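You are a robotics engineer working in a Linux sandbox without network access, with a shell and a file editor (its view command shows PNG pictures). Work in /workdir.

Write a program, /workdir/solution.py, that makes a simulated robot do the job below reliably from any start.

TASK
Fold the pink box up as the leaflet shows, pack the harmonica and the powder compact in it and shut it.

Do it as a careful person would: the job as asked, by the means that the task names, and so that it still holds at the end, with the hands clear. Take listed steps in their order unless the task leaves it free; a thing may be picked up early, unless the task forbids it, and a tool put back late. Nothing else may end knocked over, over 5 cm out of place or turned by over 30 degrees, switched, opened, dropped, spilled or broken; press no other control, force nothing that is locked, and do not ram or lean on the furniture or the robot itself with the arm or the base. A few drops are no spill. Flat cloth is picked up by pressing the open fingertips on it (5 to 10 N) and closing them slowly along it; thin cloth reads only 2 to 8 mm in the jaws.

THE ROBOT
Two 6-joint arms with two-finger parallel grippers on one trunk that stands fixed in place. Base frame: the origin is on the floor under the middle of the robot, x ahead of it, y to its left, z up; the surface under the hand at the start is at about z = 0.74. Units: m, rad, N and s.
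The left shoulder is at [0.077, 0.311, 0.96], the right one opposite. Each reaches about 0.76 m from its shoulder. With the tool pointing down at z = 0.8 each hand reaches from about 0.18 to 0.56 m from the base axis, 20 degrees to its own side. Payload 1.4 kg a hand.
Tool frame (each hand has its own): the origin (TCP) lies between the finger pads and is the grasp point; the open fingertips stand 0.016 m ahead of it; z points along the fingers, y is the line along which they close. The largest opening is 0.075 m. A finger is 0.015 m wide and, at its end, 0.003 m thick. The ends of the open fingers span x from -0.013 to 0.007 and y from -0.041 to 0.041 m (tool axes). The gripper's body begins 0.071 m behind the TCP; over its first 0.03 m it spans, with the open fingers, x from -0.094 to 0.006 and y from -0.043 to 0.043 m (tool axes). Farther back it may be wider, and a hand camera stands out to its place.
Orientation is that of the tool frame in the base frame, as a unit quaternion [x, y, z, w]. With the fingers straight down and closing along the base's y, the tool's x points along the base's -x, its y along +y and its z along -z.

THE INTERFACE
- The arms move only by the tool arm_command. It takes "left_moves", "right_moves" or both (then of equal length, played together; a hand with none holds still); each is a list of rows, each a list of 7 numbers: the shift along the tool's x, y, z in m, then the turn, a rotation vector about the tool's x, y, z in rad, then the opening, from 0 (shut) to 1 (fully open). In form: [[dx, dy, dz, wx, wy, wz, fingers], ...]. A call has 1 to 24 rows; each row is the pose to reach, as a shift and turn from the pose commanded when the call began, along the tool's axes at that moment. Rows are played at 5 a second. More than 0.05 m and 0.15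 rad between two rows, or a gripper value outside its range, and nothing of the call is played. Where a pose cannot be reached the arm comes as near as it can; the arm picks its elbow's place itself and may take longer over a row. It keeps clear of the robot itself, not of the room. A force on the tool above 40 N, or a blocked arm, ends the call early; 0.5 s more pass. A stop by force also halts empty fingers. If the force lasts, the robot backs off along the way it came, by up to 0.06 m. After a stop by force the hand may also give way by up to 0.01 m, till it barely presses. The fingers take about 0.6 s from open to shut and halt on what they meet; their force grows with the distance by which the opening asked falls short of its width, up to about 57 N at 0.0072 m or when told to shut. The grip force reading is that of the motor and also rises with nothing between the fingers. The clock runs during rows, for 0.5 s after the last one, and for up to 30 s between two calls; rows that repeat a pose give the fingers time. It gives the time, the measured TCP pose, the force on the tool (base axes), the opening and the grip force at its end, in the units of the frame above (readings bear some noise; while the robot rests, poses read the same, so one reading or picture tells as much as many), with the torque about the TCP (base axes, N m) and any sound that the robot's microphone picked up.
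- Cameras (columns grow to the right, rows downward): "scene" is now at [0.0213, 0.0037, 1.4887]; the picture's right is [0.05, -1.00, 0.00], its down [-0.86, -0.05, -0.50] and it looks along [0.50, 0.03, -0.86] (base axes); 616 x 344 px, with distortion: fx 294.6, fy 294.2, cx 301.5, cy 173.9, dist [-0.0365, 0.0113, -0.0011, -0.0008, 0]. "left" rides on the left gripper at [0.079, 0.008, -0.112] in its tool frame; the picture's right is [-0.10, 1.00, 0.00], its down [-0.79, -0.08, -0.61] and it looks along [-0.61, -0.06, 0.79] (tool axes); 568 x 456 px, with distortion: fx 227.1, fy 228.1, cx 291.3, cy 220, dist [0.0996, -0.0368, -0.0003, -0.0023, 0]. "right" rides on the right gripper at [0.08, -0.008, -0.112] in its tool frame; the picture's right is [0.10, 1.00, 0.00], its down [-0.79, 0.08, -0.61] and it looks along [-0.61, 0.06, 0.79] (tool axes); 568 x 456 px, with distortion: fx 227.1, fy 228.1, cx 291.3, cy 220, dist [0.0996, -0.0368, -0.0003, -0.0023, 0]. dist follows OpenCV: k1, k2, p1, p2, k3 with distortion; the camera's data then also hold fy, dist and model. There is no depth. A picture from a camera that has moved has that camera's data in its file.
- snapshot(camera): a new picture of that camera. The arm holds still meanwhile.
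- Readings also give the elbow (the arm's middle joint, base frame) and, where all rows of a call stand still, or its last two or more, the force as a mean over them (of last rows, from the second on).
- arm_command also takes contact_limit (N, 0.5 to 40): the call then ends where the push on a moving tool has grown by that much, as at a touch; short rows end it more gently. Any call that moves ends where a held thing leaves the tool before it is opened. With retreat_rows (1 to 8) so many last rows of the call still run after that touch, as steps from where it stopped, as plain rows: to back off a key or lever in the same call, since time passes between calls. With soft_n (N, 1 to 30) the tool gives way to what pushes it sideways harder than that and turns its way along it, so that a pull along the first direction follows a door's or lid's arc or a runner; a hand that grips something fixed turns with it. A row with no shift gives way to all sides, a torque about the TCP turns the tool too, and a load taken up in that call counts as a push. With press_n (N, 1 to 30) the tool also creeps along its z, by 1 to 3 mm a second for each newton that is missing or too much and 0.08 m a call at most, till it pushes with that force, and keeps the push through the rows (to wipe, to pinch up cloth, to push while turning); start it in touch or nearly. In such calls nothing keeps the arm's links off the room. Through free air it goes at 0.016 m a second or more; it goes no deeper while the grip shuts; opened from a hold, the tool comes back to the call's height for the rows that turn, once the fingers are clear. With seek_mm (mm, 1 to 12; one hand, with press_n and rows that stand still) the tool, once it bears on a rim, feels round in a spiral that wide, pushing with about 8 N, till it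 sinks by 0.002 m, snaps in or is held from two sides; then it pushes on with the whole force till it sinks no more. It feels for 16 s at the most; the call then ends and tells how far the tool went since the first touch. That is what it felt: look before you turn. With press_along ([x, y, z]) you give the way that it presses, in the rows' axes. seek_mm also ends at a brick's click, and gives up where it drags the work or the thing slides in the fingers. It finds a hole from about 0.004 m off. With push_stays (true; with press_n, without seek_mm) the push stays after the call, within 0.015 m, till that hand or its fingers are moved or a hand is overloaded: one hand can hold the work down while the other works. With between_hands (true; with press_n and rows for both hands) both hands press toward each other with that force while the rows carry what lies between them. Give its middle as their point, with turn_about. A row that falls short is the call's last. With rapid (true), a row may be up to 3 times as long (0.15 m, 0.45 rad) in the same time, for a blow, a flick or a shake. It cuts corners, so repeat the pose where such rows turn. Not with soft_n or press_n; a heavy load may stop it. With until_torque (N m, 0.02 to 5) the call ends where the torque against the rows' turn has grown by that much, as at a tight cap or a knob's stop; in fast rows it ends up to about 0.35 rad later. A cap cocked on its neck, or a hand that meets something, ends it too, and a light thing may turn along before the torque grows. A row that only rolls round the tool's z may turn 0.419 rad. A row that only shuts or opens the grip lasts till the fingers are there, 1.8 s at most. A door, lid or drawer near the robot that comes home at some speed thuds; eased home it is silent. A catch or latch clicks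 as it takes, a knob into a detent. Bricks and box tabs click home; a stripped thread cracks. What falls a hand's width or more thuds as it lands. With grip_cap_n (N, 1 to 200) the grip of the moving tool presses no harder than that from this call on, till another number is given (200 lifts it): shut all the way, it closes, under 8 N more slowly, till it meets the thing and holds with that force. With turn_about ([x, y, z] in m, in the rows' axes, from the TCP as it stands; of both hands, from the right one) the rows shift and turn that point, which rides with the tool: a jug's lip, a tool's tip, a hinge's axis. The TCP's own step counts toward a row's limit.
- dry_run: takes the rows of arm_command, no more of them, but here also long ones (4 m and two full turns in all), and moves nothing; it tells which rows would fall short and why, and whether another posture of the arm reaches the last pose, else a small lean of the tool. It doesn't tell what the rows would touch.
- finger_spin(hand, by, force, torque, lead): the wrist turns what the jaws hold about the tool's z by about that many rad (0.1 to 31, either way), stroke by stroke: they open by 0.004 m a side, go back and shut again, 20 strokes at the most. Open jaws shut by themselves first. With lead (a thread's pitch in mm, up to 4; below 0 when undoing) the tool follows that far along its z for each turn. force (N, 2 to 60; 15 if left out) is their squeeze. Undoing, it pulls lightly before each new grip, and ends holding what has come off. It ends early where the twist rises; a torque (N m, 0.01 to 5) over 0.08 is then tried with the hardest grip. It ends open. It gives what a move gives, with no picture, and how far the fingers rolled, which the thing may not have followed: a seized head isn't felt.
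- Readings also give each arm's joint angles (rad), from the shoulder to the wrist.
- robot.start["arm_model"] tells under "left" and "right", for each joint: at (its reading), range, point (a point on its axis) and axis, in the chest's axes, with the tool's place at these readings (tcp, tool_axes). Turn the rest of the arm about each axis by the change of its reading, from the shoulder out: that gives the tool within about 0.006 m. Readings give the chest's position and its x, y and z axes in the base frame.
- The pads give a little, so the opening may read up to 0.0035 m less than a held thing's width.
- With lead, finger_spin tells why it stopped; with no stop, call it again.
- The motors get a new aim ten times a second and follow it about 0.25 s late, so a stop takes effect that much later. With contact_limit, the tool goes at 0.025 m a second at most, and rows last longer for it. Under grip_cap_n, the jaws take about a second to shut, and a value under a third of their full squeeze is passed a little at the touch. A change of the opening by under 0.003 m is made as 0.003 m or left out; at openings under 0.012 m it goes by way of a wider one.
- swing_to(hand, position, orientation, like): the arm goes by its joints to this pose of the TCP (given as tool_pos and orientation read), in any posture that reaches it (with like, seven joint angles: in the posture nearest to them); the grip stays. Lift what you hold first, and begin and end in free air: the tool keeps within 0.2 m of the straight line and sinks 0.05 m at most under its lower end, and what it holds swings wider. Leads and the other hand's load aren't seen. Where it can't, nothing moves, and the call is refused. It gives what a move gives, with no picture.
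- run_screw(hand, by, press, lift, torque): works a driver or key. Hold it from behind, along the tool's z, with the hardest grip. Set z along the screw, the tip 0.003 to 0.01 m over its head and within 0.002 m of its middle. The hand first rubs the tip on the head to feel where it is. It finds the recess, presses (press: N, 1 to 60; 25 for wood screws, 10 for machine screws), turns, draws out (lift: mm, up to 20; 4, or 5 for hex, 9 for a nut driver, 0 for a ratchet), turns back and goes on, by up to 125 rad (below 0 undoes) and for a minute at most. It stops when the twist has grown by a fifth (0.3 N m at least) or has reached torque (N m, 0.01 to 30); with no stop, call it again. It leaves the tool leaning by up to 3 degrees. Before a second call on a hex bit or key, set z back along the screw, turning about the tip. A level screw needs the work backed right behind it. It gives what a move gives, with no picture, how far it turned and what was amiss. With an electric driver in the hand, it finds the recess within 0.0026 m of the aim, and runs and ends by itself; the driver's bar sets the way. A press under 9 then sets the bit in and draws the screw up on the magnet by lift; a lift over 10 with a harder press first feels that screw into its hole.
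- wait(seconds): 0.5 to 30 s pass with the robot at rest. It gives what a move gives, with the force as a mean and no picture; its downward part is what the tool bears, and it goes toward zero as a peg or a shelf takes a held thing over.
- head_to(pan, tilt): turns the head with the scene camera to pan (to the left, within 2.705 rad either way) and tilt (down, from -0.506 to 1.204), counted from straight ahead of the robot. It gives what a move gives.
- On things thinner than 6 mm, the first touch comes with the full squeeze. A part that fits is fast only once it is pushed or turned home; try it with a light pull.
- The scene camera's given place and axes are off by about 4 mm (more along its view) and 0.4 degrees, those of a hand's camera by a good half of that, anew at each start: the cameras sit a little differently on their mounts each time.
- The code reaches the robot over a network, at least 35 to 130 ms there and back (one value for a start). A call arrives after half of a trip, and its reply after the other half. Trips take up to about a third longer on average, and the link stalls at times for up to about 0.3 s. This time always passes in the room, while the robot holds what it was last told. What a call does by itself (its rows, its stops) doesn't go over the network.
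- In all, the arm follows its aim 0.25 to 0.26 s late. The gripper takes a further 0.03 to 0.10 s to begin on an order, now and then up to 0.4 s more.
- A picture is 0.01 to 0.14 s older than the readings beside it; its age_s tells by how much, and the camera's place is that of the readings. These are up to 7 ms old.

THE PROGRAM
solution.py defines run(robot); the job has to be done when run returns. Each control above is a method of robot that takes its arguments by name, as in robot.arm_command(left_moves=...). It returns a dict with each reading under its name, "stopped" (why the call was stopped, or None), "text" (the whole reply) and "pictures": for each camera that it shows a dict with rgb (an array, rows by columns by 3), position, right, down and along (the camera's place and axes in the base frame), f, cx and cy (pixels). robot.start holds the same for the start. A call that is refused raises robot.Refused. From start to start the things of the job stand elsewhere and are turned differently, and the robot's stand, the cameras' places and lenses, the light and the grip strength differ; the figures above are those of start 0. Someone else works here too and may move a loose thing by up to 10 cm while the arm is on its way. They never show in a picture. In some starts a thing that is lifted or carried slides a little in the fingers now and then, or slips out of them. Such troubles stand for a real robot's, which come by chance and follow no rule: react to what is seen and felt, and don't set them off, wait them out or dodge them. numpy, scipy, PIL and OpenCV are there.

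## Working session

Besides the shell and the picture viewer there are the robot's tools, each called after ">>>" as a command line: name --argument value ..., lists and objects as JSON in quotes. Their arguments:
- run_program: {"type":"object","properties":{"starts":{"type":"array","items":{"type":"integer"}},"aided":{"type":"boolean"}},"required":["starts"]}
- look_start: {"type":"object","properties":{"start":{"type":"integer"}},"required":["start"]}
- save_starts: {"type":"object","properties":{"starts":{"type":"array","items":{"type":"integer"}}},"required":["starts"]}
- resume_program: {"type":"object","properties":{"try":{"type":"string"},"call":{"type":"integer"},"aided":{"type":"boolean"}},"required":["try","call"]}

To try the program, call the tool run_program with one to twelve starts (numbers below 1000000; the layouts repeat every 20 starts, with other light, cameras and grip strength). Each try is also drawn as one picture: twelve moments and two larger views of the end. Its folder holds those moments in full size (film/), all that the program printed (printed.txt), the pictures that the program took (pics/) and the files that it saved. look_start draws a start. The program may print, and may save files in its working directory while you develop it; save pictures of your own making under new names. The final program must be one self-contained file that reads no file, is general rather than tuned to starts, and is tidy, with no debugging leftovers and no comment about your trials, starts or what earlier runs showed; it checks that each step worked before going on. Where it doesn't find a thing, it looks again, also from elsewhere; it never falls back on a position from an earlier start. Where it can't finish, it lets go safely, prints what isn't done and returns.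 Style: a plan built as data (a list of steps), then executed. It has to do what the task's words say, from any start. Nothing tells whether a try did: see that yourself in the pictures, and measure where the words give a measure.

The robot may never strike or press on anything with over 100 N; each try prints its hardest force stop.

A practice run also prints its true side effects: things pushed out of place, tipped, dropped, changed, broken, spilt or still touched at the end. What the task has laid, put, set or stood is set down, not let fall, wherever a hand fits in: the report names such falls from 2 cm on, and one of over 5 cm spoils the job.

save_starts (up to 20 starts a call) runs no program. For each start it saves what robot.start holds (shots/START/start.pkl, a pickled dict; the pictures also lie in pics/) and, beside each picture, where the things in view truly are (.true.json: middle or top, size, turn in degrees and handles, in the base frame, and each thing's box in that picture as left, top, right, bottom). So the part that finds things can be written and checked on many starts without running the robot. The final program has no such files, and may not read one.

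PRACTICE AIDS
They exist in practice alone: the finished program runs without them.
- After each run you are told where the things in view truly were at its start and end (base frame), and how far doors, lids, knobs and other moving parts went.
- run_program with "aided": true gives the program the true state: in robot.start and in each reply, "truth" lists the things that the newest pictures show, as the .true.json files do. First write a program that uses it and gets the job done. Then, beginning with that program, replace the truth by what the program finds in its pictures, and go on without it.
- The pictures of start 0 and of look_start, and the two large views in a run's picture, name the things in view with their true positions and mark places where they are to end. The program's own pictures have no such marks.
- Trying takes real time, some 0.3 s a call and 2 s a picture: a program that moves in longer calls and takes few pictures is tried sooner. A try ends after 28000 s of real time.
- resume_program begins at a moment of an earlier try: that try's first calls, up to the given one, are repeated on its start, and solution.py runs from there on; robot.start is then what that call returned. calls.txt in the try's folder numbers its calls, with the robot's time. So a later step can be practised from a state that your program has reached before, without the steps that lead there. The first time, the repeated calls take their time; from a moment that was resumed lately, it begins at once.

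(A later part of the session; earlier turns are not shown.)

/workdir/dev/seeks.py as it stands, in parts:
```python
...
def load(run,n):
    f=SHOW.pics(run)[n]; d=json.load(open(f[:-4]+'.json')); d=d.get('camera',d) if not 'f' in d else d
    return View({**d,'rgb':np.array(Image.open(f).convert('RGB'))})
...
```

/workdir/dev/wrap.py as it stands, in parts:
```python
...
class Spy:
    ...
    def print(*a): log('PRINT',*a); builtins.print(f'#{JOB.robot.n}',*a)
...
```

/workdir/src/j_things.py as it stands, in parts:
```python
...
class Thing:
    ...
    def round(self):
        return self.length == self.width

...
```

```bash
cd /workdir; sed -n 200,400p src/h_fold.py; cat src/i_lid.py
```

```text
def back_off(pose, mm):
    return pose.shifted(-mm * pose.axes[:, 2])


def pin(job, hand, pose):
    """Holds the card down on the table with the shut fingertips."""
    job.hands.travel(hand, pose.shifted(110 * UP))
    touch_down(job, hand, pose.but(push=-22 * UP))


def fold_ear(job, hand, name, face, slant):
    """Pinches an ear from above and twists it well past its place."""
    side, (u, v), (_, dv), _ = PANELS[name]
    s, stands, splay, top = np.sign(u), job.angle(side), job.angle(name), 163

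    def grip(ear, wall=88, gap=0.0):
        return on_panel({**job.belief.angles(), side: wall, name: ear}, name, (s * 123, v + dv * 38), (-s, dv * slant), face, gap)

    def around(ear):
        return grip(ear, gap=45).but(at=grip(ear, stands).at)

    job.hands.travel(hand, around(splay / 2).shifted(85 * UP))
    job.hands.move(hand, around(splay / 2).shifted(40 * UP))
    job.check(hand)
    job.hands.move(hand, around(splay / 2), mm=14)
    job.hands.move(hand, grip(0), mm=4, rest=1)
    job.hands.move(hand, *[grip(ear) for ear in np.linspace(0, top, 7)[1:]], rest=1)
    held = job.hands.gap(hand) > 0.8
    kept = crease_keeps(top)
    job.hands.move(hand, grip(110), grip(kept), around(kept), around(kept).shifted(85 * UP), mm=14)
    if not held:
        raise Trouble(f"the {name} slipped from the jaws")
    job.expect(name, kept)
    job.check(hand)


def flatten_ear(job, hand, name):
    """Sweeps a back ear round with one finger and squeezes it against its side wall, so that it stays square."""
    side, (u, v), _, _ = PANELS[name]
    s, height = np.sign(u), 36
    root = s * (81.5 + height / np.tan(np.radians(job.angle(side))))

    def finger(inward, behind, gap, push=(0, 0)):
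        return Pose((root - s * inward, v + behind, height), frame(leaning(-V, 14), U), gap, (0, -s * gap / 2, TIP),
                    (-s * push[0], push[1], push[1]))

    job.hands.travel(hand, finger(-32, 44, 0).shifted(90 * UP))
    job.hands.move(hand, finger(-32, 44, 0).shifted(45 * UP))
    job.check(hand)
    job.hands.move(hand, finger(-32, 44, 0), finger(-8, 44, 0), finger(10, 42, 0, (1.7, -1)), finger(32, 30, 0, (0.5, -2)),
                   finger(34, 26, 66, (0, -2.3)), finger(33, 0, 62, (0, -2.5)), finger(25, -26, 52, (0, -1.5)), mm=10)
    shut = finger(0, -28, 0).but(at=(s * 80, v - 28, height))
    job.hands.move(hand, shut, mm=4, rest=2)
    held = job.hands.gap(hand) > 4
    job.hands.move(hand, finger(16, -28, 18), finger(38, -12, 41), finger(40, 12, 48), finger(40, 12, 60).shifted(40 * UP),
                   finger(40, -40, 60).shifted(40 * UP), finger(40, -40, 60), mm=12)
    job.hands.move(hand, finger(50, -40, 44, (2, 0)), mm=4, rest=1)
    job.hands.move(hand, finger(40, -40, 66), finger(40, -40, 66).shifted(70 * UP), mm=12)
    if not held:
        raise Trouble(f"the {name} slipped from the finger")
    job.expect(name, crease_keeps(175))
    job.expect(side, 87)
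    job.check(hand)


def side_grip(job, wall, gap=0.0, press=0.0):
    return on_panel({**job.belief.angles(), "side+": wall}, "side+", (122, 30), (-1, -0.85), -1, gap, press)


def hold_side(job, hand):
    """Pinches the far side wall, as it leans, and presses the box onto the table."""
    around = side_grip(job, 87, 70)
    job.hands.travel(hand, around.shifted(90 * UP))
    job.hands.move(hand, around.shifted(40 * UP))
    job.check(hand)
    job.hands.move(hand, around, mm=14)
    job.hands.move(hand, side_grip(job, 87), rest=2)
    if job.hands.gap(hand) < 0.8:
        raise Trouble("the jaws missed the side wall")
    job.hands.move(hand, side_grip(job, 90.5, 0, 16))


def let_go(job, hand):
    """Takes a hand's push off, opens jaws that hold card, lifts the hand clear and parks it."""
    pose = job.hands.pose(hand)
    rise = (125 - pose.at[2]) * UP
    if rise[2] > 10:
        holding = job.hands.gap(hand) > pose.gap + 0.8
        free = pose.but(gap=job.hands.gap(hand) + 32) if holding else pose
        job.hands.move(hand, pose, free, rest=1, grip_cap_n=200)
        job.hands.move(hand, free.shifted(0.6 * rise), free.shifted(rise + 30 * SIDE[hand] * V))
    job.hands.park(hand)


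ALONG_FRONT = -38


def raise_front(job, hand):
    """Pinches the pried inner wall and carries the front wall up by it, with little bend between the two."""
    def grip(front, bend, gap=0.0):
        angles = {**job.belief.angles(), "front": front, "rim": 0.15 * bend, "inner": 0.85 * bend}
        return on_panel(angles, "inner", (ALONG_FRONT, -200 + BITE), (0, 1), 1, gap)

    def under_edge(front, bend, gap):
        pose = grip(front, bend)
        return Pose(back_off(pose, BITE).at, slanted, gap, (0, -gap / 2 - CARD / 2, TIP - BITE - 2))

    slanted = frame(leaning(V, 42), V)
    outside = Pose((ALONG_FRONT, -210, 2), slanted, 40, (0, -20, TIP))
    job.hands.travel(hand, outside.shifted(110 * UP))
    job.hands.move(hand, outside.shifted(50 * UP))
    job.check(hand)
    touch_down(job, hand, outside)
    job.hands.move(hand, outside.shifted(19 * V), under_edge(1, 24, 30), under_edge(5, 32, 12), grip(10, 38), mm=6, rest=1)
    job.hands.move(hand, *[grip(front, 40 - 0.25 * front) for front in (24, 38, 52, 66, 78)], mm=10, rest=1)
    held = job.hands.gap(hand) > 0.8
    job.hands.move(hand, grip(60, 20), grip(40, 20), grip(40, 20, 36), back_off(grip(40, 20, 36), 35), mm=12)
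    if not held:
        raise Trouble("the jaws missed the inner wall")


def on_inner_wall(front, rim, inner, reach, tilt, gap, ahead, down):
    """The leading fingertip on the inner wall's outer face, `reach` beyond its crease, pushing ahead and down."""
    R, t = panel_poses({**dict.fromkeys(CREASES, 0), "front": front, "rim": rim, "inner": inner})["inner"]
    return Pose(R @ (ALONG_FRONT, -142.5 - reach, 0) + t, frame(leaning(V, tilt), V), gap,
                (0, gap / 2 + FINGER / 2, TIP), ahead * V - down * UP)


# The inner wall is pushed close to its crease, so that the narrow rim bends first.
ROLL = [(50, 3, 20, 19, 45, 50, 1.5, 0), (65, 3, 24, 19, 45, 50, 2, 0), (80, 4, 26, 18, 45, 44, 2.5, 0.5),
        (90, 8, 34, 16, 48, 36, 5, 4.5), (90, 22, 41, 15, 48, 30, 5, 8), (90, 48, 41, 15, 36, 25, 4, 10),
        (90, 72, 42, 16, 24, 23, 4, 10), (90, 90, 45, 20, 10, 23, 4, 8), (90, 90, 56, 32, 2, 26, 3, 5),
        (90, 90, 62, 45, 0, 30, 3, 4), (90, 90, 65, 56, 0, 32, 3, 3)]


def roll_in(job, hand):
    """Pushes the front wall upright, rolls the inner wall in over the ears and squeezes it home."""
    start = on_inner_wall(38, 2, 18, 19, 45, 50, 0, 0)
    job.hands.move(hand, start.shifted((0, -55, 45)), start.shifted((0, -35, 0)), start.shifted((0, -8, 0)), mm=14)
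    for row in ROLL:
        pose = on_inner_wall(*row)
        job.hands.move(hand, pose, mm=8)
        if row is ROLL[7]:
            job.hands.move(OTHER[hand], side_grip(job, 88.7, 0, 16))
    home = astride_front(12)
    job.hands.move(hand, pose.but(push=(0, 0, 0)), home.but(gap=8), home, mm=4, rest=3)
    bear_down(job, hand)


def astride_front(height, gap=0.0):
    return Pose((ALONG_FRONT, -73, height), frame(-UP, V), gap)


def bear_down(job, hand):
    """Bears down on the pinched double wall as the jaws open: their drag takes the inner wall's tabs into the floor."""
    if not 6 < job.hands.gap(hand) < 12:
        raise Trouble("the inner wall does not lie against the front wall")
    for name, angle in (("front", 90), ("rim", 88), ("inner", 92)):
        job.expect(name, angle, 0.5)
    job.hands.move(hand, astride_front(4).but(push=-17 * UP), mm=3, rest=2)
    job.hands.move(hand, astride_front(4, 36), rest=2)
    job.hands.move(hand, astride_front(85, 44))


def seat_tabs(job, hand):
    """Pinches the double wall again, till both tabs have been heard to click."""
    for _ in range(4):
        if job.hands.clicks < 2:
            job.hands.move(OTHER[hand], side_grip(job, 88.7, 0, 16))
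            job.hands.travel(hand, astride_front(85, 50))
            job.check(hand)
            job.hands.move(hand, astride_front(20, 44), astride_front(20), mm=14, rest=3)
            bear_down(job, hand)
    if job.hands.clicks < 2:
        raise Trouble("the tabs do not click home")


# ---------------------------------------------------------------- the lid

def front_grip(gap=0.0, press=0.0):
    """Astride the double front wall; the push bears on the floor of the box."""
    return Pose((30, -33, 28), frame(-UP, V), gap, (0, 40, TIP), -press * UP)


def hold_front(job, hand):
    """Pinches the double front wall and presses the box onto the table."""
    around = front_grip(gap=50)
    job.hands.travel(hand, around.shifted(120 * UP))
    job.hands.move(hand, around.shifted(60 * UP))
    job.check(hand)
    job.hands.move(hand, around, mm=14)
    job.hands.move(hand, front_grip(), rest=2)
    if not 6 < job.hands.gap(hand) < 13:
        raise Trouble("the jaws missed the front wall")
    if not is_at(job, job.work_place, 12):
        slide_held(job, hand)
    job.hands.move(hand, job.hands.pose(hand, front_grip().point, job.hands.goal[hand]).but(push=-18 * UP))


def slide_held(job, hand):
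    """Slides the box to its work place by the wall that a hand holds."""
    grip = job.hands.pose(hand, front_grip().point).but(gap=0)
    job.hands.move(hand, grip, carried(grip, *way_to(job, job.work_place)), mm=10, degrees=2.5, rest=1)
    job.belief.reset(PART["box"], job.work_place, (0.01, 0.01, 0.08))
    if not job.look("scene", 16):
        raise Trouble("the box did not follow the hand")


def raise_lid(job, hand):
    """Lifts the back wall and the lid by a wing, which turns between the lightly shut jaws."""
    def grip(back, gap=0.0, lift=0.0):
        angles = {**job.belief.angles(), "back": back, "lid": 0.03 * back, "wing-": 97}
        slant = np.radians(0.95 * back)
        pose = on_panel(angles, "wing-", (-115, 205), (np.cos(slant), -np.sin(slant)), 1, gap)
        return pose.but(push=lift * leaning(-V, 165 - back))

    job.hands.travel(hand, grip(0, 40).shifted(80 * UP))
    job.hands.move(hand, grip(0, 40).shifted(35 * UP))
    job.check(hand)
    job.hands.move(hand, grip(0, 40), mm=14)
    job.hands.move(hand, grip(0), rest=4, grip_cap_n=16)
    job.hands.move(hand, *[grip(back, 0, 2.5) for back in range(0, 65, 16)], mm=14, rest=1)
    held = job.hands.gap(hand) > 0.8
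    job.hands.move(hand, grip(50, 0, 1), grip(32), mm=14)
    job.hands.move(hand, grip(32, 30), back_off(grip(32, 30), 70), mm=14, grip_cap_n=200)
    if not held:
        raise Trouble("the wing slipped from the jaws")
    job.expect("back", 18, 4)
    job.hands.park(hand)
    job.check("scene")


def on_lid(back, lid, lean, ahead=0.0, down=0.0):
    """The shut fingertips on the lid's outer face, pushing toward the front and down."""
    R, t = panel_poses({**dict.fromkeys(CREASES, 0), "back": back, "lid": lid})["lid"]
    return Pose(R @ (15, 246, -1.5) + t, frame(leaning(-V, lean), V), 0, push=-ahead * V - down * UP)


def tip_lid(job, hand):
    """Pushes the back wall upright and the lid over, till the wings are about to go in."""
    def at_edge(back, lean, clear=0.0):
        R, t = panel_poses({**dict.fromkeys(CREASES, 0), "back": back})["lid"]
        return Pose(R @ (15, 282 + clear, 0) + t, frame(leaning(-V, lean), V), 0, (0, -10, TIP - 22))

    back = job.angle("back")
    job.hands.travel(hand, at_edge(back, 22, 35).shifted(80 * UP))
    job.hands.move(hand, at_edge(back, 22, 0).shifted(35 * V), at_edge(back, 30), mm=14)
    job.hands.move(hand, at_edge(back + 12, 38), at_edge(45, 48), mm=14)
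    job.hands.move(hand, on_lid(60, 3, 55, 0.8, -0.5), on_lid(75, 4, 55, 1.2, -0.3), on_lid(90, 9, 55, 1.6, 0),
                   on_lid(90, 20, 52, 1.8, 0.3), on_lid(90, 28, 50, 1.6, 0.5), mm=14, rest=1)


def brace(lean, gap, height, ahead=1.3):
    """The outer fingertip against the front wall, the inner one clear of it."""
    return Pose((30, -78, height), frame(leaning(V, lean), V), gap, (0, -gap / 2, TIP), ahead * V)


def shut_lid(job, hand):
    """Lowers the lid while the other hand braces the box and tucks the flap in, and presses it home."""
    hands, helper, braced = job.hands, OTHER[hand], brace(55, 27, 47)
    hands.move(helper, brace(0, 10, 28).but(gap=0))
    hands.move(helper, brace(0, 10, 28), brace(0, 22, 34), brace(10, 27, 45), braced, mm=6, degrees=5)
    halfway = on_lid(90, 50, 48, 1.6, 2)
    hands.move(hand, on_lid(90, 37, 50, 2.1, 1.6), halfway, mm=6, rest=1)
    sag = hands.pose(hand).at - halfway.at
    slid = (hands.pose(helper, braced.point).at - braced.at) * V

    def lowered(lid, lean, ahead, down):
        pose = on_lid(90, lid, lean, ahead, down)
        return pose.but(at=pose.at + slid - sag * UP)

    tuck = Pose(slid + (25, -55, 90), braced.axes, 0, push=1.5 * V)
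    hands.move(hand, lowered(56, 47, 1.2, 2.2), mm=6)
    hands.move(helper, back_off(braced, 44), tuck.shifted(-50 * V), mm=10)
    hands.move(hand, lowered(64, 46, 1.1, 2.4), mm=6, rest=1)
    hands.move(helper, tuck, mm=5, rest=1)
    hands.move(hand, lowered(69, 45, 1.3, 2.7), mm=5)
    hands.move(helper, tuck.but(at=tuck.at - (0, 3, 14)), mm=5)
    hands.move(hand, lowered(76, 44, 1.5, 3), mm=5, rest=1)
    hands.move(helper, tuck.shifted((0, -55, 0)))
    hands.move(hand, lowered(88, 40, 1.5, 4), mm=5, rest=1)
    hands.move(hand, on_lid(90, 90, 40, 2, 12), rest=2)
    hands.move(hand, on_lid(90, 90, 40), on_lid(90, 90, 40).shifted(60 * UP), mm=8)
    hands.park(helper)
    hands.park(hand)
    job.hold = None
    for name, angle, sigma in (("back", 88, 2), ("lid", 88, 8), ("flap", 88, 1)):
        job.expect(name, angle, sigma)
    job.belief.loosen(PART["box"], (0.008, 0.015, 0.05))
    job.check("scene")
```

```bash
cd /workdir; cat src/j_things.py src/k_plan.py; cat dev/wrap.py dev/y1.py dev/mk.sh
```

```text
# ---------------------------------------------------------------- the things to pack

FINE_CELL = 0.0015


def harmonica_regions(along, across):
    return (along < 43) & (across < 10), (along < 68) & (across < 32) & ((along > 50) | (across > 15))


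def compact_regions(along, across):
    radius = np.hypot(along, across)
    return (radius > 16) & (radius < 24), (radius > 29) & (radius < 46)


def mean_over(image, region):
    """The mean of an image over a region, for each place of the region within it."""
    return cv2.matchTemplate(image, (region / region.sum()).astype(np.float32), cv2.TM_CCORR)


@dataclass(frozen=True)
class Thing:
    """A thing to pack: its size (mm), how it looks, the hand that takes it and its berth in the box.

    `mark` maps its top's colour in a view; `regions` gives where that colour is and the ground around it."""
    name: str
    length: float
    width: float
    height: float
    mark: object
    regions: object
    hand: str
    berth: tuple
    berth_axes: np.ndarray

    @property
    def round(self):
        return self.length == self.width

    def seek(self, view, camera, centre, half, floor=0.0):
        """Its (x, y, yaw) within a rectangle, or None; camera is the true place of the view's camera."""
        points = level_grid(centre, np.add(half, 0.072), FINE_CELL, (floor + self.height) / 1000)
        marks = view.from_above(self.mark(view), camera, points)
        ground = view.from_above(abs(view.card_or_wood), camera, points) * (1 - marks)
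        x, y = np.mgrid[-47:48, -47:48] * FINE_CELL * 1000

        def match(yaw):
            along, across = np.cos(yaw) * x + np.sin(yaw) * y, np.cos(yaw) * y - np.sin(yaw) * x
            top, around = self.regions(abs(along), abs(across))
            free = np.minimum(mean_over(ground, around & (across > 0)), mean_over(ground, around & (across < 0)))
            scores = gaussian_filter(mean_over(marks, top) * free, 1.0)
            i, j = np.unravel_index(scores.argmax(), scores.shape)
            return scores[i, j], *points[i + 47, j + 47, :2], yaw

        best = match(0.0)
        for turns in () if self.round else (np.arange(0.15, np.pi, 0.15), np.arange(-0.12, 0.13, 0.03)):
            best = max(best, *map(match, best[3] + turns))
        return np.array(best[1:]) if best[0] > 0.55 else None


HARMONICA = Thing("harmonica", 102, 27, 19, View.steel, harmonica_regions, "left", (0, 29), frame(leaning(U, 11), V))
COMPACT = Thing("powder compact", 56, 56, 17, View.enamel, compact_regions, "right", (0, -25), frame(leaning(V, 9), -U))
THINGS = (HARMONICA, COMPACT)
# How high over the ground the fingertips hold a thing (mm), and how hard (N).
GRIP_HEIGHT, GRIP_FORCE = 4.5, 24


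def locate(job, thing):
    for view in head_views(job):
        place = thing.seek(view, job.viewpoint(), (0.45, 0.03), (0.27, 0.44))
        if place is not None:
            return place
    raise Trouble(f"the {thing.name} is not to be seen")


def grasp(job, thing, place, spare=0.0):
    """The jaws about a thing at (x, y, yaw), so many mm wider than it, leant as far as the arm's reach asks."""
    point = np.r_[place[:2], TABLE]
    out = (point - job.belief.arms[thing.hand].points[0]) * (1, 1, 0)
    left = np.cross(UP, unit(out))
    jaws = left if thing.round else turn(UP, place[2])[:, 1]
    axes = frame(leaning(out, max(215 * (np.linalg.norm(out) - 0.46), 0)), jaws * np.sign(jaws @ left))
    gap = min(thing.width + spare, WIDE)
    return job.on_table(point + (GRIP_HEIGHT + gap / 2 * abs(axes[2, 1])) / 1000 * UP, axes, gap=gap, point=(-2, 0, TIP))


def check_held(job, thing):
    if not thing.width - 7 < job.hands.gap(thing.hand) < thing.width + 7:
        raise Trouble(f"the {thing.name} is not in the jaws")


def take(job, thing, height):
    """Looks at a thing from close by, till it is right under the hand, grips it and lifts it so high."""
    hands, hand, place = job.hands, thing.hand, locate(job, thing)
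    hands.travel(hand, grasp(job, thing, place, 50).shifted(120 * UP))
    for _ in range(4):
        hands.travel(hand, grasp(job, thing, place, 50).shifted(65 * UP))
        before, place = place, thing.seek(job.snap(hand), job.viewpoint(), place[:2], (0.11, 0.11))
        if place is None:
            raise Trouble(f"the {thing.name} is not where it was")
        if np.linalg.norm(place[:2] - before[:2]) < 0.02:
            break
    around, grip = grasp(job, thing, place, 32), grasp(job, thing, place).but(gap=0)
    hands.move(hand, around.shifted(24 * UP), mm=14)
    hands.learn_trim(hand)
    hands.move(hand, around, mm=6)
    hands.move(hand, grip.but(gap=thing.width + 4), grip, rest=3, grip_cap_n=GRIP_FORCE)
    check_held(job, thing)
    hands.move(hand, grip.shifted(height * UP), mm=14)
    check_held(job, thing)


def set_down(job, thing, pose):
    """Lowers a held thing till it lies, lets go of it and takes the hand up."""
    hands, hand, pose = job.hands, thing.hand, pose.but(gap=0)
    hands.move(hand, pose.shifted(16 * UP), mm=14)
    hands.learn_trim(hand)
    check_held(job, thing)
    hands.move(hand, pose.but(push=-1.5 * UP), mm=4, rest=1)
    free = pose.but(gap=thing.width + 14)
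    hands.move(hand, free.but(gap=thing.width), free, rest=2, grip_cap_n=200)
    hands.move(hand, free.shifted(30 * UP), free.shifted(95 * UP), mm=14)


def is_packed(job, thing):
    """Whether the head sees a thing on the box's floor, out of the way of the wings and the flap."""
    B, centre = job.belief.box()
    for view in head_views(job):
        place = thing.seek(view, job.viewpoint(), centre[:2], (0.07, 0.07), CARD)
        if place is not None:
            half = (thing.length - thing.width) / 2 * B.T @ turn(UP, place[2])[:, 0]
            extent = abs(B.T @ (np.r_[place[:2], TABLE] - centre) * 1000 - 2 * V) + abs(half) + thing.width / 2
            return extent[0] < 70 and extent[1] < 62
    return False


def pack(job, thing):
    berth = Pose((*thing.berth, CARD + GRIP_HEIGHT), thing.berth_axes, 0, (-2, 0, TIP))
    take(job, thing, 92)
    job.hands.travel(thing.hand, berth.shifted(88 * UP))
    check_held(job, thing)
    job.check(thing.hand)
    set_down(job, thing, berth)
    job.hands.park(thing.hand)
    job.check("scene")
    if not is_packed(job, thing):
        raise Trouble(f"the {thing.name} does not lie in the box")


# ---------------------------------------------------------------- room to work

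def map_cells(points):
    """Column and row, in the map of the table, of points in the base frame."""
    return ((points[..., :2] - MAP_POINTS[0, 0, :2]) / MAP_CELL)[..., ::-1]


def clearance(taken):
    """The distance in mm from each cell of a map to the nearest taken one."""
    return cv2.distanceTransform((taken == 0).astype(np.uint8), cv2.DIST_L2, 5) * MAP_CELL * 1000


def clutter_map(job):
    """The cells in which the last picture shows something else than table or card."""
    view = job.sight[1]
    other = view.from_above(view.card_or_wood == 0, job.viewpoint()) > 0.5
    return cv2.morphologyEx(other.astype(np.uint8), cv2.MORPH_OPEN, np.ones((4, 4)))


def middle_of_table(job):
    """The y halfway between whatever stands to the left and to the right of the box."""
    x, y = MAP_POINTS[:, 0, 0], MAP_POINTS[0, :, 1]
    blocked = median_filter(clutter_map(job)[(x > 0.48) & (x < 0.62)].mean(0), 25) > 0.55
    centre = job.belief.mean[1]
    return (y[blocked & (y > centre)].min(initial=0.5) + y[blocked & (y < centre)].max(initial=-0.5)) / 2


def swept_map(job, goal):
    """The cells that the box covers at a goal, and those that it crosses on its way there."""
    start, covers = job.belief.mean[PART["box"]], []
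    for share in np.linspace(0, 1, 9):
        x, y, yaw = start + share * np.r_[goal[:2] - start[:2], way_to(job, goal)[1]]
        covers.append(np.zeros(MAP_POINTS.shape[:2], np.uint8))
        for name, (R, t) in panel_poses(job.belief.angles()).items():
            corners = (np.pad(PANELS[name][3][0], ((0, 0), (0, 1))) @ R.T + t) @ turn(UP, yaw).T / 1000 + (x, y, 0)
            cv2.fillConvexPoly(covers[-1], np.round(map_cells(corners)).astype(np.int32), 1)
    return covers[-1] | (np.max(covers, 0) & (clearance(covers[0]) > 6))


def free_spot(job, thing, place):
    """Where to put a thing that is in the way of the box's next move; None if it may stay."""
    def room(distances, spots):
        half = (thing.length - thing.width) / 2000 * np.stack([np.cos(spots[:, 2]), np.sin(spots[:, 2])], 1)
        return np.min([map_coordinates(distances, map_cells(spots[:, :2] + k * half).T[::-1], order=1)
                       for k in (-1, 0, 1)], 0) - thing.width / 2

    from_box = clearance(swept_map(job, job.work_place))
    if room(from_box, place[None])[0] > 18:
        return None
    clutter = clutter_map(job) & (np.linalg.norm(MAP_POINTS[..., :2] - place[:2], axis=2) > thing.length / 2000 + 0.02)
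    spots = np.array([(*point[:2], yaw) for point in level_grid(place[:2], (0.16, 0.16), 0.008).reshape(-1, 3)
                      for yaw in np.radians([0, 45, 90, 135])])
    reach = np.linalg.norm(spots[:, :2] - job.belief.arms[thing.hand].points[0][:2], axis=1)
    lack = np.maximum(28 - room(from_box, spots), 0) + 0.6 * np.maximum(45 - room(clearance(clutter), spots), 0)
    cost = lack + 400 * np.maximum(reach - 0.55, 0) + 50 * np.linalg.norm(spots[:, :2] - place[:2], axis=1)
    return spots[np.argmin(cost + 1000 * (spots[:, 0] < 0.45))]


def make_room(job, place, drift):
    """Chooses the box's next work place and sets aside what is in its way.

    The place is (x, y, yaw in degrees), and drifts so much for each m that the table's middle lies to the left."""
    next(head_views(job))
    job.work_place = (place + np.clip(middle_of_table(job), -0.07, 0.14) * np.array(drift)) * (1, 1, np.pi / 180)
    for thing in THINGS:
        for _ in range(3):
            place = locate(job, thing)
            spot = free_spot(job, thing, place)
            if spot is None:
                break
            take(job, thing, 16)
            set_down(job, thing, grasp(job, thing, spot))


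# ---------------------------------------------------------------- the plan

@dataclass(frozen=True, eq=False)
class Step:
    """A function with its arguments, and the step by which the other hand holds the box meanwhile."""
    goal: str
    work: object
    arguments: tuple = ()
    hold: object = None


PIN_INNER = Step("pin the inner wall", pin, ("right", ON_INNER_WALL))
PIN_FRONT = Step("pin the front wall", pin, ("right", ON_FRONT_WALL))
PIN_LID = Step("pin the lid", pin, ("left", ON_LID))
HOLD_SIDE = Step("hold the far side", hold_side, ("left",))
HOLD_FRONT = Step("hold the front wall", hold_front, ("right",))

PLAN = [
    Step("find the box", find_box),
    Step("calibrate the left arm", calibrate, ("left",)),
    Step("calibrate the right arm", calibrate, ("right",)),
    Step("make room for the blank", make_room, ((0.370, 0.002, 23), (0, 0.5, -100))),
    Step("slide the blank into reach", drag),
    Step("fold the near side up", fold_lying, ("left", Crease("side-", 40, U), PRESS_SIDE), PIN_INNER),
    Step("fold the far side up", fold_lying, ("left", Crease("side+", 45, U), PRESS_SIDE), PIN_INNER),
    Step("lift the inner wall's edge", lift_edge, ("right", Crease("inner", -20, V))),
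    Step("fold the far front ear in", fold_ear, ("right", "front ear+", 1, -0.25), PIN_LID),
    Step("fold the near front ear in", fold_ear, ("right", "front ear-", 1, -0.2), PIN_LID),
    Step("fold the near back ear in", flatten_ear, ("left", "back ear-"), PIN_FRONT),
    Step("fold the far back ear in", flatten_ear, ("left", "back ear+"), PIN_FRONT),
    Step("fold the front wall up", raise_front, ("right",), HOLD_SIDE),
    Step("roll the inner wall in", roll_in, ("right",), HOLD_SIDE),
    Step("press the tabs home", seat_tabs, ("right",), HOLD_SIDE),
    Step("make room for the lid", make_room, ((0.372, -0.09, -5), (0, 0.77, 0))),
    Step("fold the near wing", fold_lying, ("left", Crease("wing-", 226, U), PRESS_WING), HOLD_FRONT),
    Step("fold the far wing", fold_lying, ("left", Crease("wing+", 226, U), PRESS_WING), HOLD_FRONT),
    Step("fold the flap", fold_lying, ("left", Crease("flap", -40, V), PRESS_FLAP), HOLD_FRONT),
    Step("raise the back wall and the lid", raise_lid, ("left",), HOLD_FRONT),
    Step("pack the harmonica", pack, (HARMONICA,)),
    Step("pack the powder compact", pack, (COMPACT,)),
    Step("tip the lid over", tip_lid, ("left",), HOLD_FRONT),
    Step("shut the lid", shut_lid, ("left",), HOLD_FRONT),
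]
ATTEMPTS = 3


def free_hands(job):
    """Takes both hands off the box, the working one first."""
    holder = job.hold.arguments[0] if job.hold else "left"
    job.hold = None
    for hand in (OTHER[holder], holder):
        let_go(job, hand)


def carry_out(job, step):
    """Takes the hold that a step asks for, unless the other hand has it already, and does the step."""
    if step.hold is not job.hold or step.hold is None:
        free_hands(job)
        if step.hold:
            step.hold.work(job, *step.hold.arguments)
            job.hold = step.hold
    step.work(job, *step.arguments)


def take_stock(job):
    """After trouble: frees the hands, finds the box anew and brings a blank that has strayed back to its place."""
    free_hands(job)
    find_box(job)
    if job.work_place is not None and job.angle("front") < 45 and not is_at(job, job.work_place, 25, 0.12):
        drag(job)


def achieve(job, step):
    for attempt in range(ATTEMPTS):
        try:
            if attempt:
                take_stock(job)
            carry_out(job, step)
            return True
        except (Trouble, job.robot.Refused) as trouble:
            print(f"Trouble while trying to {step.goal}: {trouble}")
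    return False


def withdraw(job):
    for _ in range(ATTEMPTS):
        try:
            return free_hands(job)
        except (Trouble, job.robot.Refused) as trouble:
            print(f"Trouble while letting go: {trouble}")


def run(robot):
    job, steps = Job(robot), list(PLAN)
    while steps and achieve(job, steps[0]):
        steps.pop(0)
    withdraw(job)
    print("Not done: " + "; ".join(step.goal for step in steps) if steps else "The box is folded, packed and shut.")

# ================================================================ DEV WRAPPER
import pickle, glob, time, traceback
exec(open('/workdir/dev/col.py').read().replace('K.fk(q)','K(q)'))
np.set_printoptions(precision=1, suppress=True, linewidth=200, legacy='1.25')
MOCK=globals().get('MOCK',False)
TRUE={'side+':'right side','side-':'left side','front ear+':'right front ear','front ear-':'left front ear','back ear+':'right back ear','back ear-':'left back ear','front':'front wall','rim':'wall top','inner':'inner wall','back':'back wall','lid':'lid','flap':'lid flap','wing+':'right lid wing','wing-':'left lid wing'}
BRIEF={n:n.replace('front ear','fe').replace('back ear','be').replace('side','s').replace('wing','w') for n in TRUE}
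LOG=open('log.txt','w',buffering=1) if not MOCK else None
def log(*a):
    if LOG: LOG.write(' '.join(map(str,a))+'\n')
class Spy:
    def __init__(s,robot,n=0): s.robot=robot; s.start=robot.start; s.Refused=robot.Refused; s.n=n; s.truth=robot.start.get('truth',[]); s.log=[]
    def __getattr__(s,name):
        def f(**k):
            if s.n>MAXCALLS: raise RuntimeError('too many calls')
            try: o=getattr(s.robot,name)(**k); s.n+=1
            except s.Refused as e: log('  REFUSED',name,str(e)[:200]); raise
            if name=='swing_to': log(f'  #{s.n} swing_to',k['hand'],np.round((np.array(o[k['hand']+'_tool_pos'])-k['position'])*1000),)
            if name=='snapshot': s.truth=o.get('truth',[])
            for l in o.get('text','').split('\n'):
                if any(w in l for w in ('sound','heard','out of reach','meet','click','thud')): log(f'  #{s.n} !',l[:150])
            if o.get('stopped'): log(f'  #{s.n} STOP',o['stopped'][:150])
            s.last=o; return o
        return f
def true_state(truth):
    a={}; box=None
    for t in truth:
        if t['name']=='pink box': box=t
        for n,tn in TRUE.items():
            if t['name']=='pink box '+tn: a[n]=t['now']
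    return box,a
def tell(job,tag='',est=True):
    box,a=true_state(job.robot.truth); b=job.belief; e=b.angles(); s=f'#{job.robot.n} {tag}'
    if box: s+=f" box({box['centre'][0]*1000:.0f},{box['centre'][1]*1000:.0f},{box['yaw']:.0f}"+(f",tilt{box['tilt']}" if box['tilt'] else '')+')'
    if box and est: s+=' err'+str((b.mean[:3]-[*box['centre'][:2],np.radians(box['yaw'])])*[1000,1000,57.3])
    if not box and est: s+=' bel'+str(b.mean[:3]*[1000,1000,57.3])+''.join(f' {BRIEF[n]}={e[n]:.0f}' for n in e if abs(e[n]-job.__dict__.setdefault('tolde',{}).get(n,0))>2); job.tolde=e
    old=job.__dict__.setdefault('told',{})
    for n in a:
        if abs(a[n]-old.get(n,0))>1.5 or est and abs(a[n]-e[n])>4: s+=f' {BRIEF[n]}={a[n]:.0f}'+(f'/{e[n]:.0f}' if est else ''); old[n]=a[n]
    for t in job.robot.truth:
        if t['name'] in('harmonica','powder compact'):
            c=np.array(t['centre'])*1000
            if np.linalg.norm(c-old.get(t['name'],0))>2: s+=f" {t['name'][:4]}{np.round(c)}y{t['yaw']:.0f}"+(f"t{t['tilt']}" if t.get('tilt') else ''); old[t['name']]=c
    log(s)
def peek(job,tag='',cam='scene'):
    if not MOCK: job.robot.snapshot(camera=cam); tell(job,tag,False)
def where(job,h,tag='',point=(0,0,16)):
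    H=job.hands; p=H.pose(h,point); g=H.pose(h,point,H.goal[h])
    if not MOCK: log(f'#{job.robot.n} {tag} {h[0]} at',np.round(p.at).astype(int),'off',np.round(p.at-g.at).astype(int),'o',np.round(np.degrees(to_rotvec(p.axes@g.axes.T))).astype(int),'F',np.round(job.belief.box()[0].T@H.reading[h+'_force']).astype(int),f"gap {H.gap(h):.1f} g{H.reading[h+'_grip_force']:.0f}")
_see=Belief.see; _fit=View.fit
def fit(self,*a):
    global QUALITY; r=_fit(self,*a); QUALITY=(len(r[2]),r[3]); return r
View.fit=fit
def see(self,camera,view,q,widest):
    prior=(self.mean.copy(),self.cov.copy()); ag=_see(self,camera,view,q,widest)
    JOB.robot.log.append(dict(n=JOB.robot.n,camera=camera,q=q,prior=prior,mean=self.mean.copy(),agree=ag,widest=widest,pic={k:v for k,v in JOB.robot.last['pictures'][camera].items() if k!='rgb'},truth=JOB.robot.truth))
    tell(JOB,f'{camera[0]}{QUALITY}'+('' if ag else ' REJECTED'))
    return ag
Belief.see=see
def logged(owner,name,fmt=lambda r:r):
    f=getattr(owner,name) if owner else globals()[name]
    def g(*a,**k): r=f(*a,**k); log('   ',name,fmt(r)); return r
    setattr(owner,name,g) if owner else globals().__setitem__(name,g)
_mm=lambda r:None if r is None else r*(1000,1000,57.3)
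logged(Thing,'seek',_mm); logged(None,'free_spot',_mm); logged(None,'middle_of_table',lambda r:round(r*1000)); logged(Belief,'evidence',lambda r:round(float(r),2))
def hand_points(g):
    P=[(x,s*(g/2+t),z) for s in(-1,1) for z in(8,0,-15,-30,-42) for x in(6,np.interp(-z,[-16,15,30,42],[-6,-35,-55,-94])) for t in(0,3+(16-z)*.364*(x>0))]
    return np.array(P+[(x,y,z) for x in(6,-94) for y in(-43,43) for z in(-55,-100)]+[(x,y,z) for x in(62,100) for y in(-21,21) for z in(-100,-130)],float)
WORST={}; WHY={}; OFFSET=np.zeros(3)
CLUTTER=np.array([[458,676,335,625,78],[458,676,-555,-265,52],[500,640,-520,-300,80],[220,450,407,600,44],[300,370,480,540,60],[220,436,-550,-320,32],[270,400,-490,-385,60],[700,800,90,410,300],[700,800,-370,-20,300]])
def gap_clutter(b,P):
    C=(np.vstack([b[0],P])-(0,0,TABLE))*1000-OFFSET; r=np.r_[b[1]*1000,np.zeros(len(P))]
    d=np.maximum(CLUTTER[:,None,[0,2,4]]*(1,1,-9)-C,C-CLUTTER[:,None,[1,3,4]])
    D=np.linalg.norm(np.maximum(d,0),axis=2)+np.minimum(d.max(2),0)-r; k,i=np.unravel_index(D.argmin(),D.shape); global CULPRIT; CULPRIT=(k,i-len(b[1]),np.round(C[i]+OFFSET)); return D.min()
def check(H,hand,path):
    def bl(h,q,g): return balls(lambda q:H.arms[h].pose(q,H.belief.flaw(h))[::-1],q,g/75)
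    o=bl(OTHER[hand],H.goal[OTHER[hand]],H.opening[OTHER[hand]])
    for q,load,g in path:
        b=bl(hand,q,g); lead=load/STIFFNESS; lead=lead*.1/max(.1,np.linalg.norm(H.arms[hand].pose(q+lead)[1]-H.arms[hand].pose(q)[1])); bc=bl(hand,q+lead,g); R,p=H.arms[hand].pose(q,H.belief.flaw(hand)); arm=H.arms[hand]; c=q+load/STIFFNESS
        for k,v in(('clutter',gap_clutter(b,p+hand_points(g)@R.T/1000)),('arms',min(gap_arms(b,o),gap_arms(bc,o))*1000),('stand',min(gap_stand(b),gap_stand(bc))*1000),('table',min((hand_points(g)@R.T)[:,2].min()+(p[2]-TABLE)*1000+8,(b[0][-7:,2]-b[1][-7:]-TABLE).min()*1000)),('limit',min((c-arm.low).min(),(arm.high-c).min())*573)):
            if v<WORST.get(k,999)-.5: P=H.pose(hand,q=q); WHY[k]=f"{hand[0]} at{np.round(P.at)} z{np.round(P.axes[:,2]*100)} g{g:.0f} "+(f"box{CULPRIT[0]} {hand_points(g)[CULPRIT[1]] if CULPRIT[1]>=0 else CULPRIT[1]} {CULPRIT[2]}" if k=='clutter' else f'{gap_stand(b)*1000:.0f}' if k=='stand' else '')
            WORST[k]=min(WORST.get(k,999),round(v))
if MOCK:
    _play=Hands.play
    def play(self,paths,**k): [check(self,h,p) for h,p in paths.items()]; return _play(self,paths,**k)
    Hands.play=play
    _solve=Hands.solve
    def solve(self,hand,pose,seed=None):
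        r=_solve(self,hand,pose,seed); k='miss' if pose.at[2]<95 else 'high'; WORST[k]=min(WORST.get(k,999),-round(r[2])); return r
    Hands.solve=solve
    Hands.gap=lambda s,h:s.reading[h+"_finger_gap"]*1000+9
    Job.snap=lambda s,c:setattr(s,'sight',(c,None,None)); Job.viewpoint=lambda s:None
    Belief.see=lambda *a:True; Belief.see_fingertips=lambda *a:None; Belief.evidence=lambda *a:1.0
    check_held=lambda *a:None; is_packed=lambda *a:True; print=lambda *a:None
    PLACES={}
    def seek(s,*a): return PLACES[s.name]
    Thing.seek=seek
    def make_room(job,place,drift): job.work_place=(place+(0.038+OFFSET[1]/1000)*np.array(drift))*(1,1,np.pi/180)
    Hands.clicks=property(lambda s:2,lambda s,v:None)
    def search(self,view): t=true_state(JOB.robot.truth)[0]; self.mean[:3]=[*t['centre'][:2],np.radians(t['yaw'])]; return True
    Belief.search_box=search
def save_state(job,i):
    H=job.hands
    pickle.dump(dict(i=i,start=job.first,mean=job.belief.mean,cov=job.belief.cov,H={k:getattr(H,k) for k in('aim','goal','load','way','trim','opening','reading','clicks')},hold=next((k for k,v in globals().items() if v is job.hold and v is not None),None),
        job={k:v for k,v in job.__dict__.items() if k not in('robot','belief','hands','sight','first','hold')}),open(f'state_{job.robot.n}.pkl','wb'))
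PEEK=(); STEP=0; LAST=99; MAXCALLS=640
def dev_run(robot,resume=None,first=None):
    global JOB,STEP
    spy=Spy(robot); i0=0
    if resume:
        S=pickle.load(open(glob.glob(f'/workdir/runs/{resume[0]}*/state_{resume[1]}.pkl')[0],'rb')); spy.start=S['start']; spy.n=resume[1]; i0=S['i'] if first is None else first
    JOB=job=Job(spy); job.first=spy.start
    if resume:
        job.belief.mean,job.belief.cov=S['mean'],S['cov']; job.hands.__dict__.update(S['H']); job.__dict__.update(S['job']); job.hold=globals()[S['hold']] if S.get('hold') else None
    try:
        for STEP in range(i0,min(len(PLAN),LAST+1)):
            log(f'== {STEP} {PLAN[STEP].goal} @{spy.n} t={job.hands.reading["clock"]}'); save_state(job,STEP)
            if not achieve(job,PLAN[STEP]): print('GAVE UP',STEP); break
        else: log(f'== end @{spy.n} t={job.hands.reading["clock"]}'); save_state(job,STEP+1); print('reached the end',spy.n)
        withdraw(job); peek(job,'final')
    except Exception as e: print('CRASH in',STEP,traceback.format_exc()[-700:])
    pickle.dump(spy.log,open('looks.pkl','wb'))
if not MOCK:
    import builtins,sys
    def print(*a): log('PRINT',*a); builtins.print(f'#{JOB.robot.n}',*a)
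    _move=Hands.move
    def move(self,hand,*poses,**k):
        f=sys._getframe(1); name=f.f_code.co_name
        for part in [[p] for p in poses] if name in SPLIT else [poses]:
            try: _move(self,hand,*part,**k)
            finally: where(JOB,hand,f'{name}:{f.f_lineno-f.f_code.co_firstlineno}',part[-1].point)
            if name in SPLIT or STEP in PEEK and part[-1].at[2]<150 and name not in('let_go','touch_down'): peek(JOB,'   ',hand if name in HANDCAM else 'scene')
    Hands.move=move
    _both=Hands.move_both
    def both(self,poses,mm):
        try: _both(self,poses,mm)
        finally: [where(JOB,h,'both'+str(np.round(p.push).astype(int))) for h,p in poses.items()]
    Hands.move_both=both
SPLIT=HANDCAM=()
ATTEMPTS=2; MAXCALLS=600
def run(robot): dev_run(robot)
#!/bin/bash
cd /workdir; cat src/*.py dev/wrap.py "$@" > solution.py
```

```bash
cd /workdir; cat dev/feas.py; cat dev/ed.py; ls shots | head -30; python3 - <<'E'
import json,glob
for n in range(20):
    f=sorted(glob.glob(f'shots/{n}/pics/*scene*.true.json') or glob.glob(f'shots/{n}/*scene*.true.json'))
    T=json.load(open(f[0])); T=T if isinstance(T,list) else T.get('things',T)
    print(n,[(t['name'][:4],[round(c*1000) for c in t['centre'][:2]],round(t['yaw'])) for t in T if t['name'] in('harmonica','powder compact','pink box')])
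E
```

```text
"""python3 dev/feas.py x,y,yaw ... [steps=a:b] [v] : runs PLAN of solution.py kinematically at these box poses"""
import sys,types,os,itertools; sys.path.insert(0,'/workdir/dev')
from mock import *
os.makedirs('/tmp/mock',exist_ok=True); os.chdir('/tmp/mock')
M=types.ModuleType('sol'); sys.modules['sol']=M; G=M.__dict__; G['MOCK']=True
exec(compile(open('/workdir/solution.py').read().replace('miss > WORST_MISS','False'),'/workdir/solution.py','exec'),G)
VERB='v' in sys.argv; LIM={'high':-12,'miss':-2,'table':4,'limit':-10,'arms':14,'stand':-1,'clutter':20}
_s=G['Hands'].solve; BAD=[]
def solve(self,h,pose,seed=None):
    r=_s(self,h,pose,seed)
    if r[2]>3: BAD.append((round(r[2]),h[0],np.round(pose.at),np.round(pose.axes[:,2],2).tolist(),np.round(r[0],2).tolist()))
    return r
G['Hands'].solve=solve
def go(n,steps=range(3,24),pose=None,angles={}):
    M=Mock(n,G); job=G['JOB']=G['Job'](G['Spy'](M)); G['OFFSET'][:2]=OFF[n]; T={t['name']:t for t in M.start['truth']}
    for k in('harmonica','powder compact'): G['PLACES'][k]=np.r_[T[k]['centre'][:2],np.radians(T[k]['yaw'])]
    G['make_room'](job,*G['PLAN'][3 if steps[0]<16 else 15].arguments)
    t=T['pink box']; job.belief.mean[:3]=job.work_place if steps[0]>4 else [*t['centre'][:2],np.radians(t['yaw'])]
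    if pose: job.belief.mean[:3]=job.work_place=np.array([pose[0]/1000,pose[1]/1000,np.radians(pose[2])])
    for k,a in angles.items(): job.belief.mean[G['FOLD'][k]]=a
    for h in('left','right'): job.hands.park(h)
    out=[]
    for i in steps:
        step=G['PLAN'][i]; G['WORST'].clear(); BAD.clear()
        try: G['carry_out'](job,G['replace'](step,work=G['make_room']) if step.work.__name__=='make_room' else step)
        except G['Trouble'] as e: G['WORST']['T'+str(e)[:20]]=-99
        bad={k:v for k,v in G['WORST'].items() if v<LIM.get(k,0)}; out.append((i,bad))
        for k in bad if VERB else (): print('    ',i,k,bad[k],G['WHY'].get(k,''))
        if VERB and BAD: print('    ',i,len(BAD),*max(BAD,key=lambda b:b[0]))
    return out
OFF=[(50,0),(0,-50),(-50,50),(0,-100),(0,50),(-50,50),(-50,-50),(0,100),(0,0),(-50,0),(0,0),(0,-50),(0,-50),(0,-50),(0,0),(-50,-50),(0,100),(-50,-50),(-50,0),(50,0)]
def show(pose,out): print(pose,' | '.join(f"{w} "+','.join(f'{k[0]}{v}' for k,v in b.items()) for w,b in out if b))
import os; os.chdir('/workdir')
def sub(p,old,new,n=1):
    s=open(p).read(); assert old in s,(p,old[:60]); open(p,'w').write(s.replace(old,new) if n==0 else s.replace(old,new,n))
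def between(p,a,b,new):
    s=open(p).read(); i=s.index(a); j=s.index(b,i) if b else len(s); open(p,'w').write(s[:i]+new+s[j:])
0
1
10
11
12
13
14
15
16
17
18
19
2
3
4
5
6
7
8
9
0 [('pink', [389, -23], 36), ('harm', [610, 224], -73), ('powd', [628, -155], -79)]
1 [('pink', [393, -14], 14), ('harm', [552, 121], 92), ('powd', [600, -224], -90)]
2 [('pink', [351, 49], 17), ('harm', [492, 267], 100), ('powd', [555, -123], -64)]
3 [('pink', [347, -32], -8), ('harm', [588, 159], -125), ('powd', [582, -267], -119)]
4 [('pink', [399, 114], 19), ('harm', [577, 249], 132), ('powd', [606, -133], -73)]
5 [('pink', [324, -17], 27), ('harm', [487, 274], -79), ('powd', [518, -156], -71)]
6 [('pink', [325, -97], 26), ('harm', [525, 135], 163), ('powd', [547, -206], -85)]
7 [('pink', [341, 164], 8), ('harm', [581, 310], -76), ('powd', [593, -73], -75)]
8 [('pink', [368, -34], 27), ('harm', [581, 255], -178), ('powd', [563, -150], -111)]
9 [('pink', [331, -15], 0), ('harm', [513, 227], 18), ('powd', [532, -206], -120)]
10 [('pink', [351, 54], 23), ('harm', [589, 187], -7), ('powd', [608, -156], -63)]
11 [('pink', [334, 30], -5), ('harm', [569, 133], 43), ('powd', [578, -184], -107)]
12 [('pink', [345, -61], 7), ('harm', [579, 163], -152), ('powd', [607, -176], -69)]
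13 [('pink', [373, -82], 12), ('harm', [581, 203], 152), ('powd', [572, -249], -73)]
14 [('pink', [357, 58], 36), ('harm', [548, 211], -113), ('powd', [597, -151], -85)]
15 [('pink', [346, 5], 11), ('harm', [534, 226], -171), ('powd', [552, -183], -84)]
16 [('pink', [419, 35], -14), ('harm', [587, 359], -105), ('powd', [610, -89], -106)]
17 [('pink', [337, 15], 13), ('harm', [530, 145], -82), ('powd', [559, -231], -105)]
18 [('pink', [340, -44], 12), ('harm', [511, 229], -52), ('powd', [546, -201], -85)]
19 [('pink', [399, -26], 26), ('harm', [604, 217], -88), ('powd', [641, -204], -53)]
```

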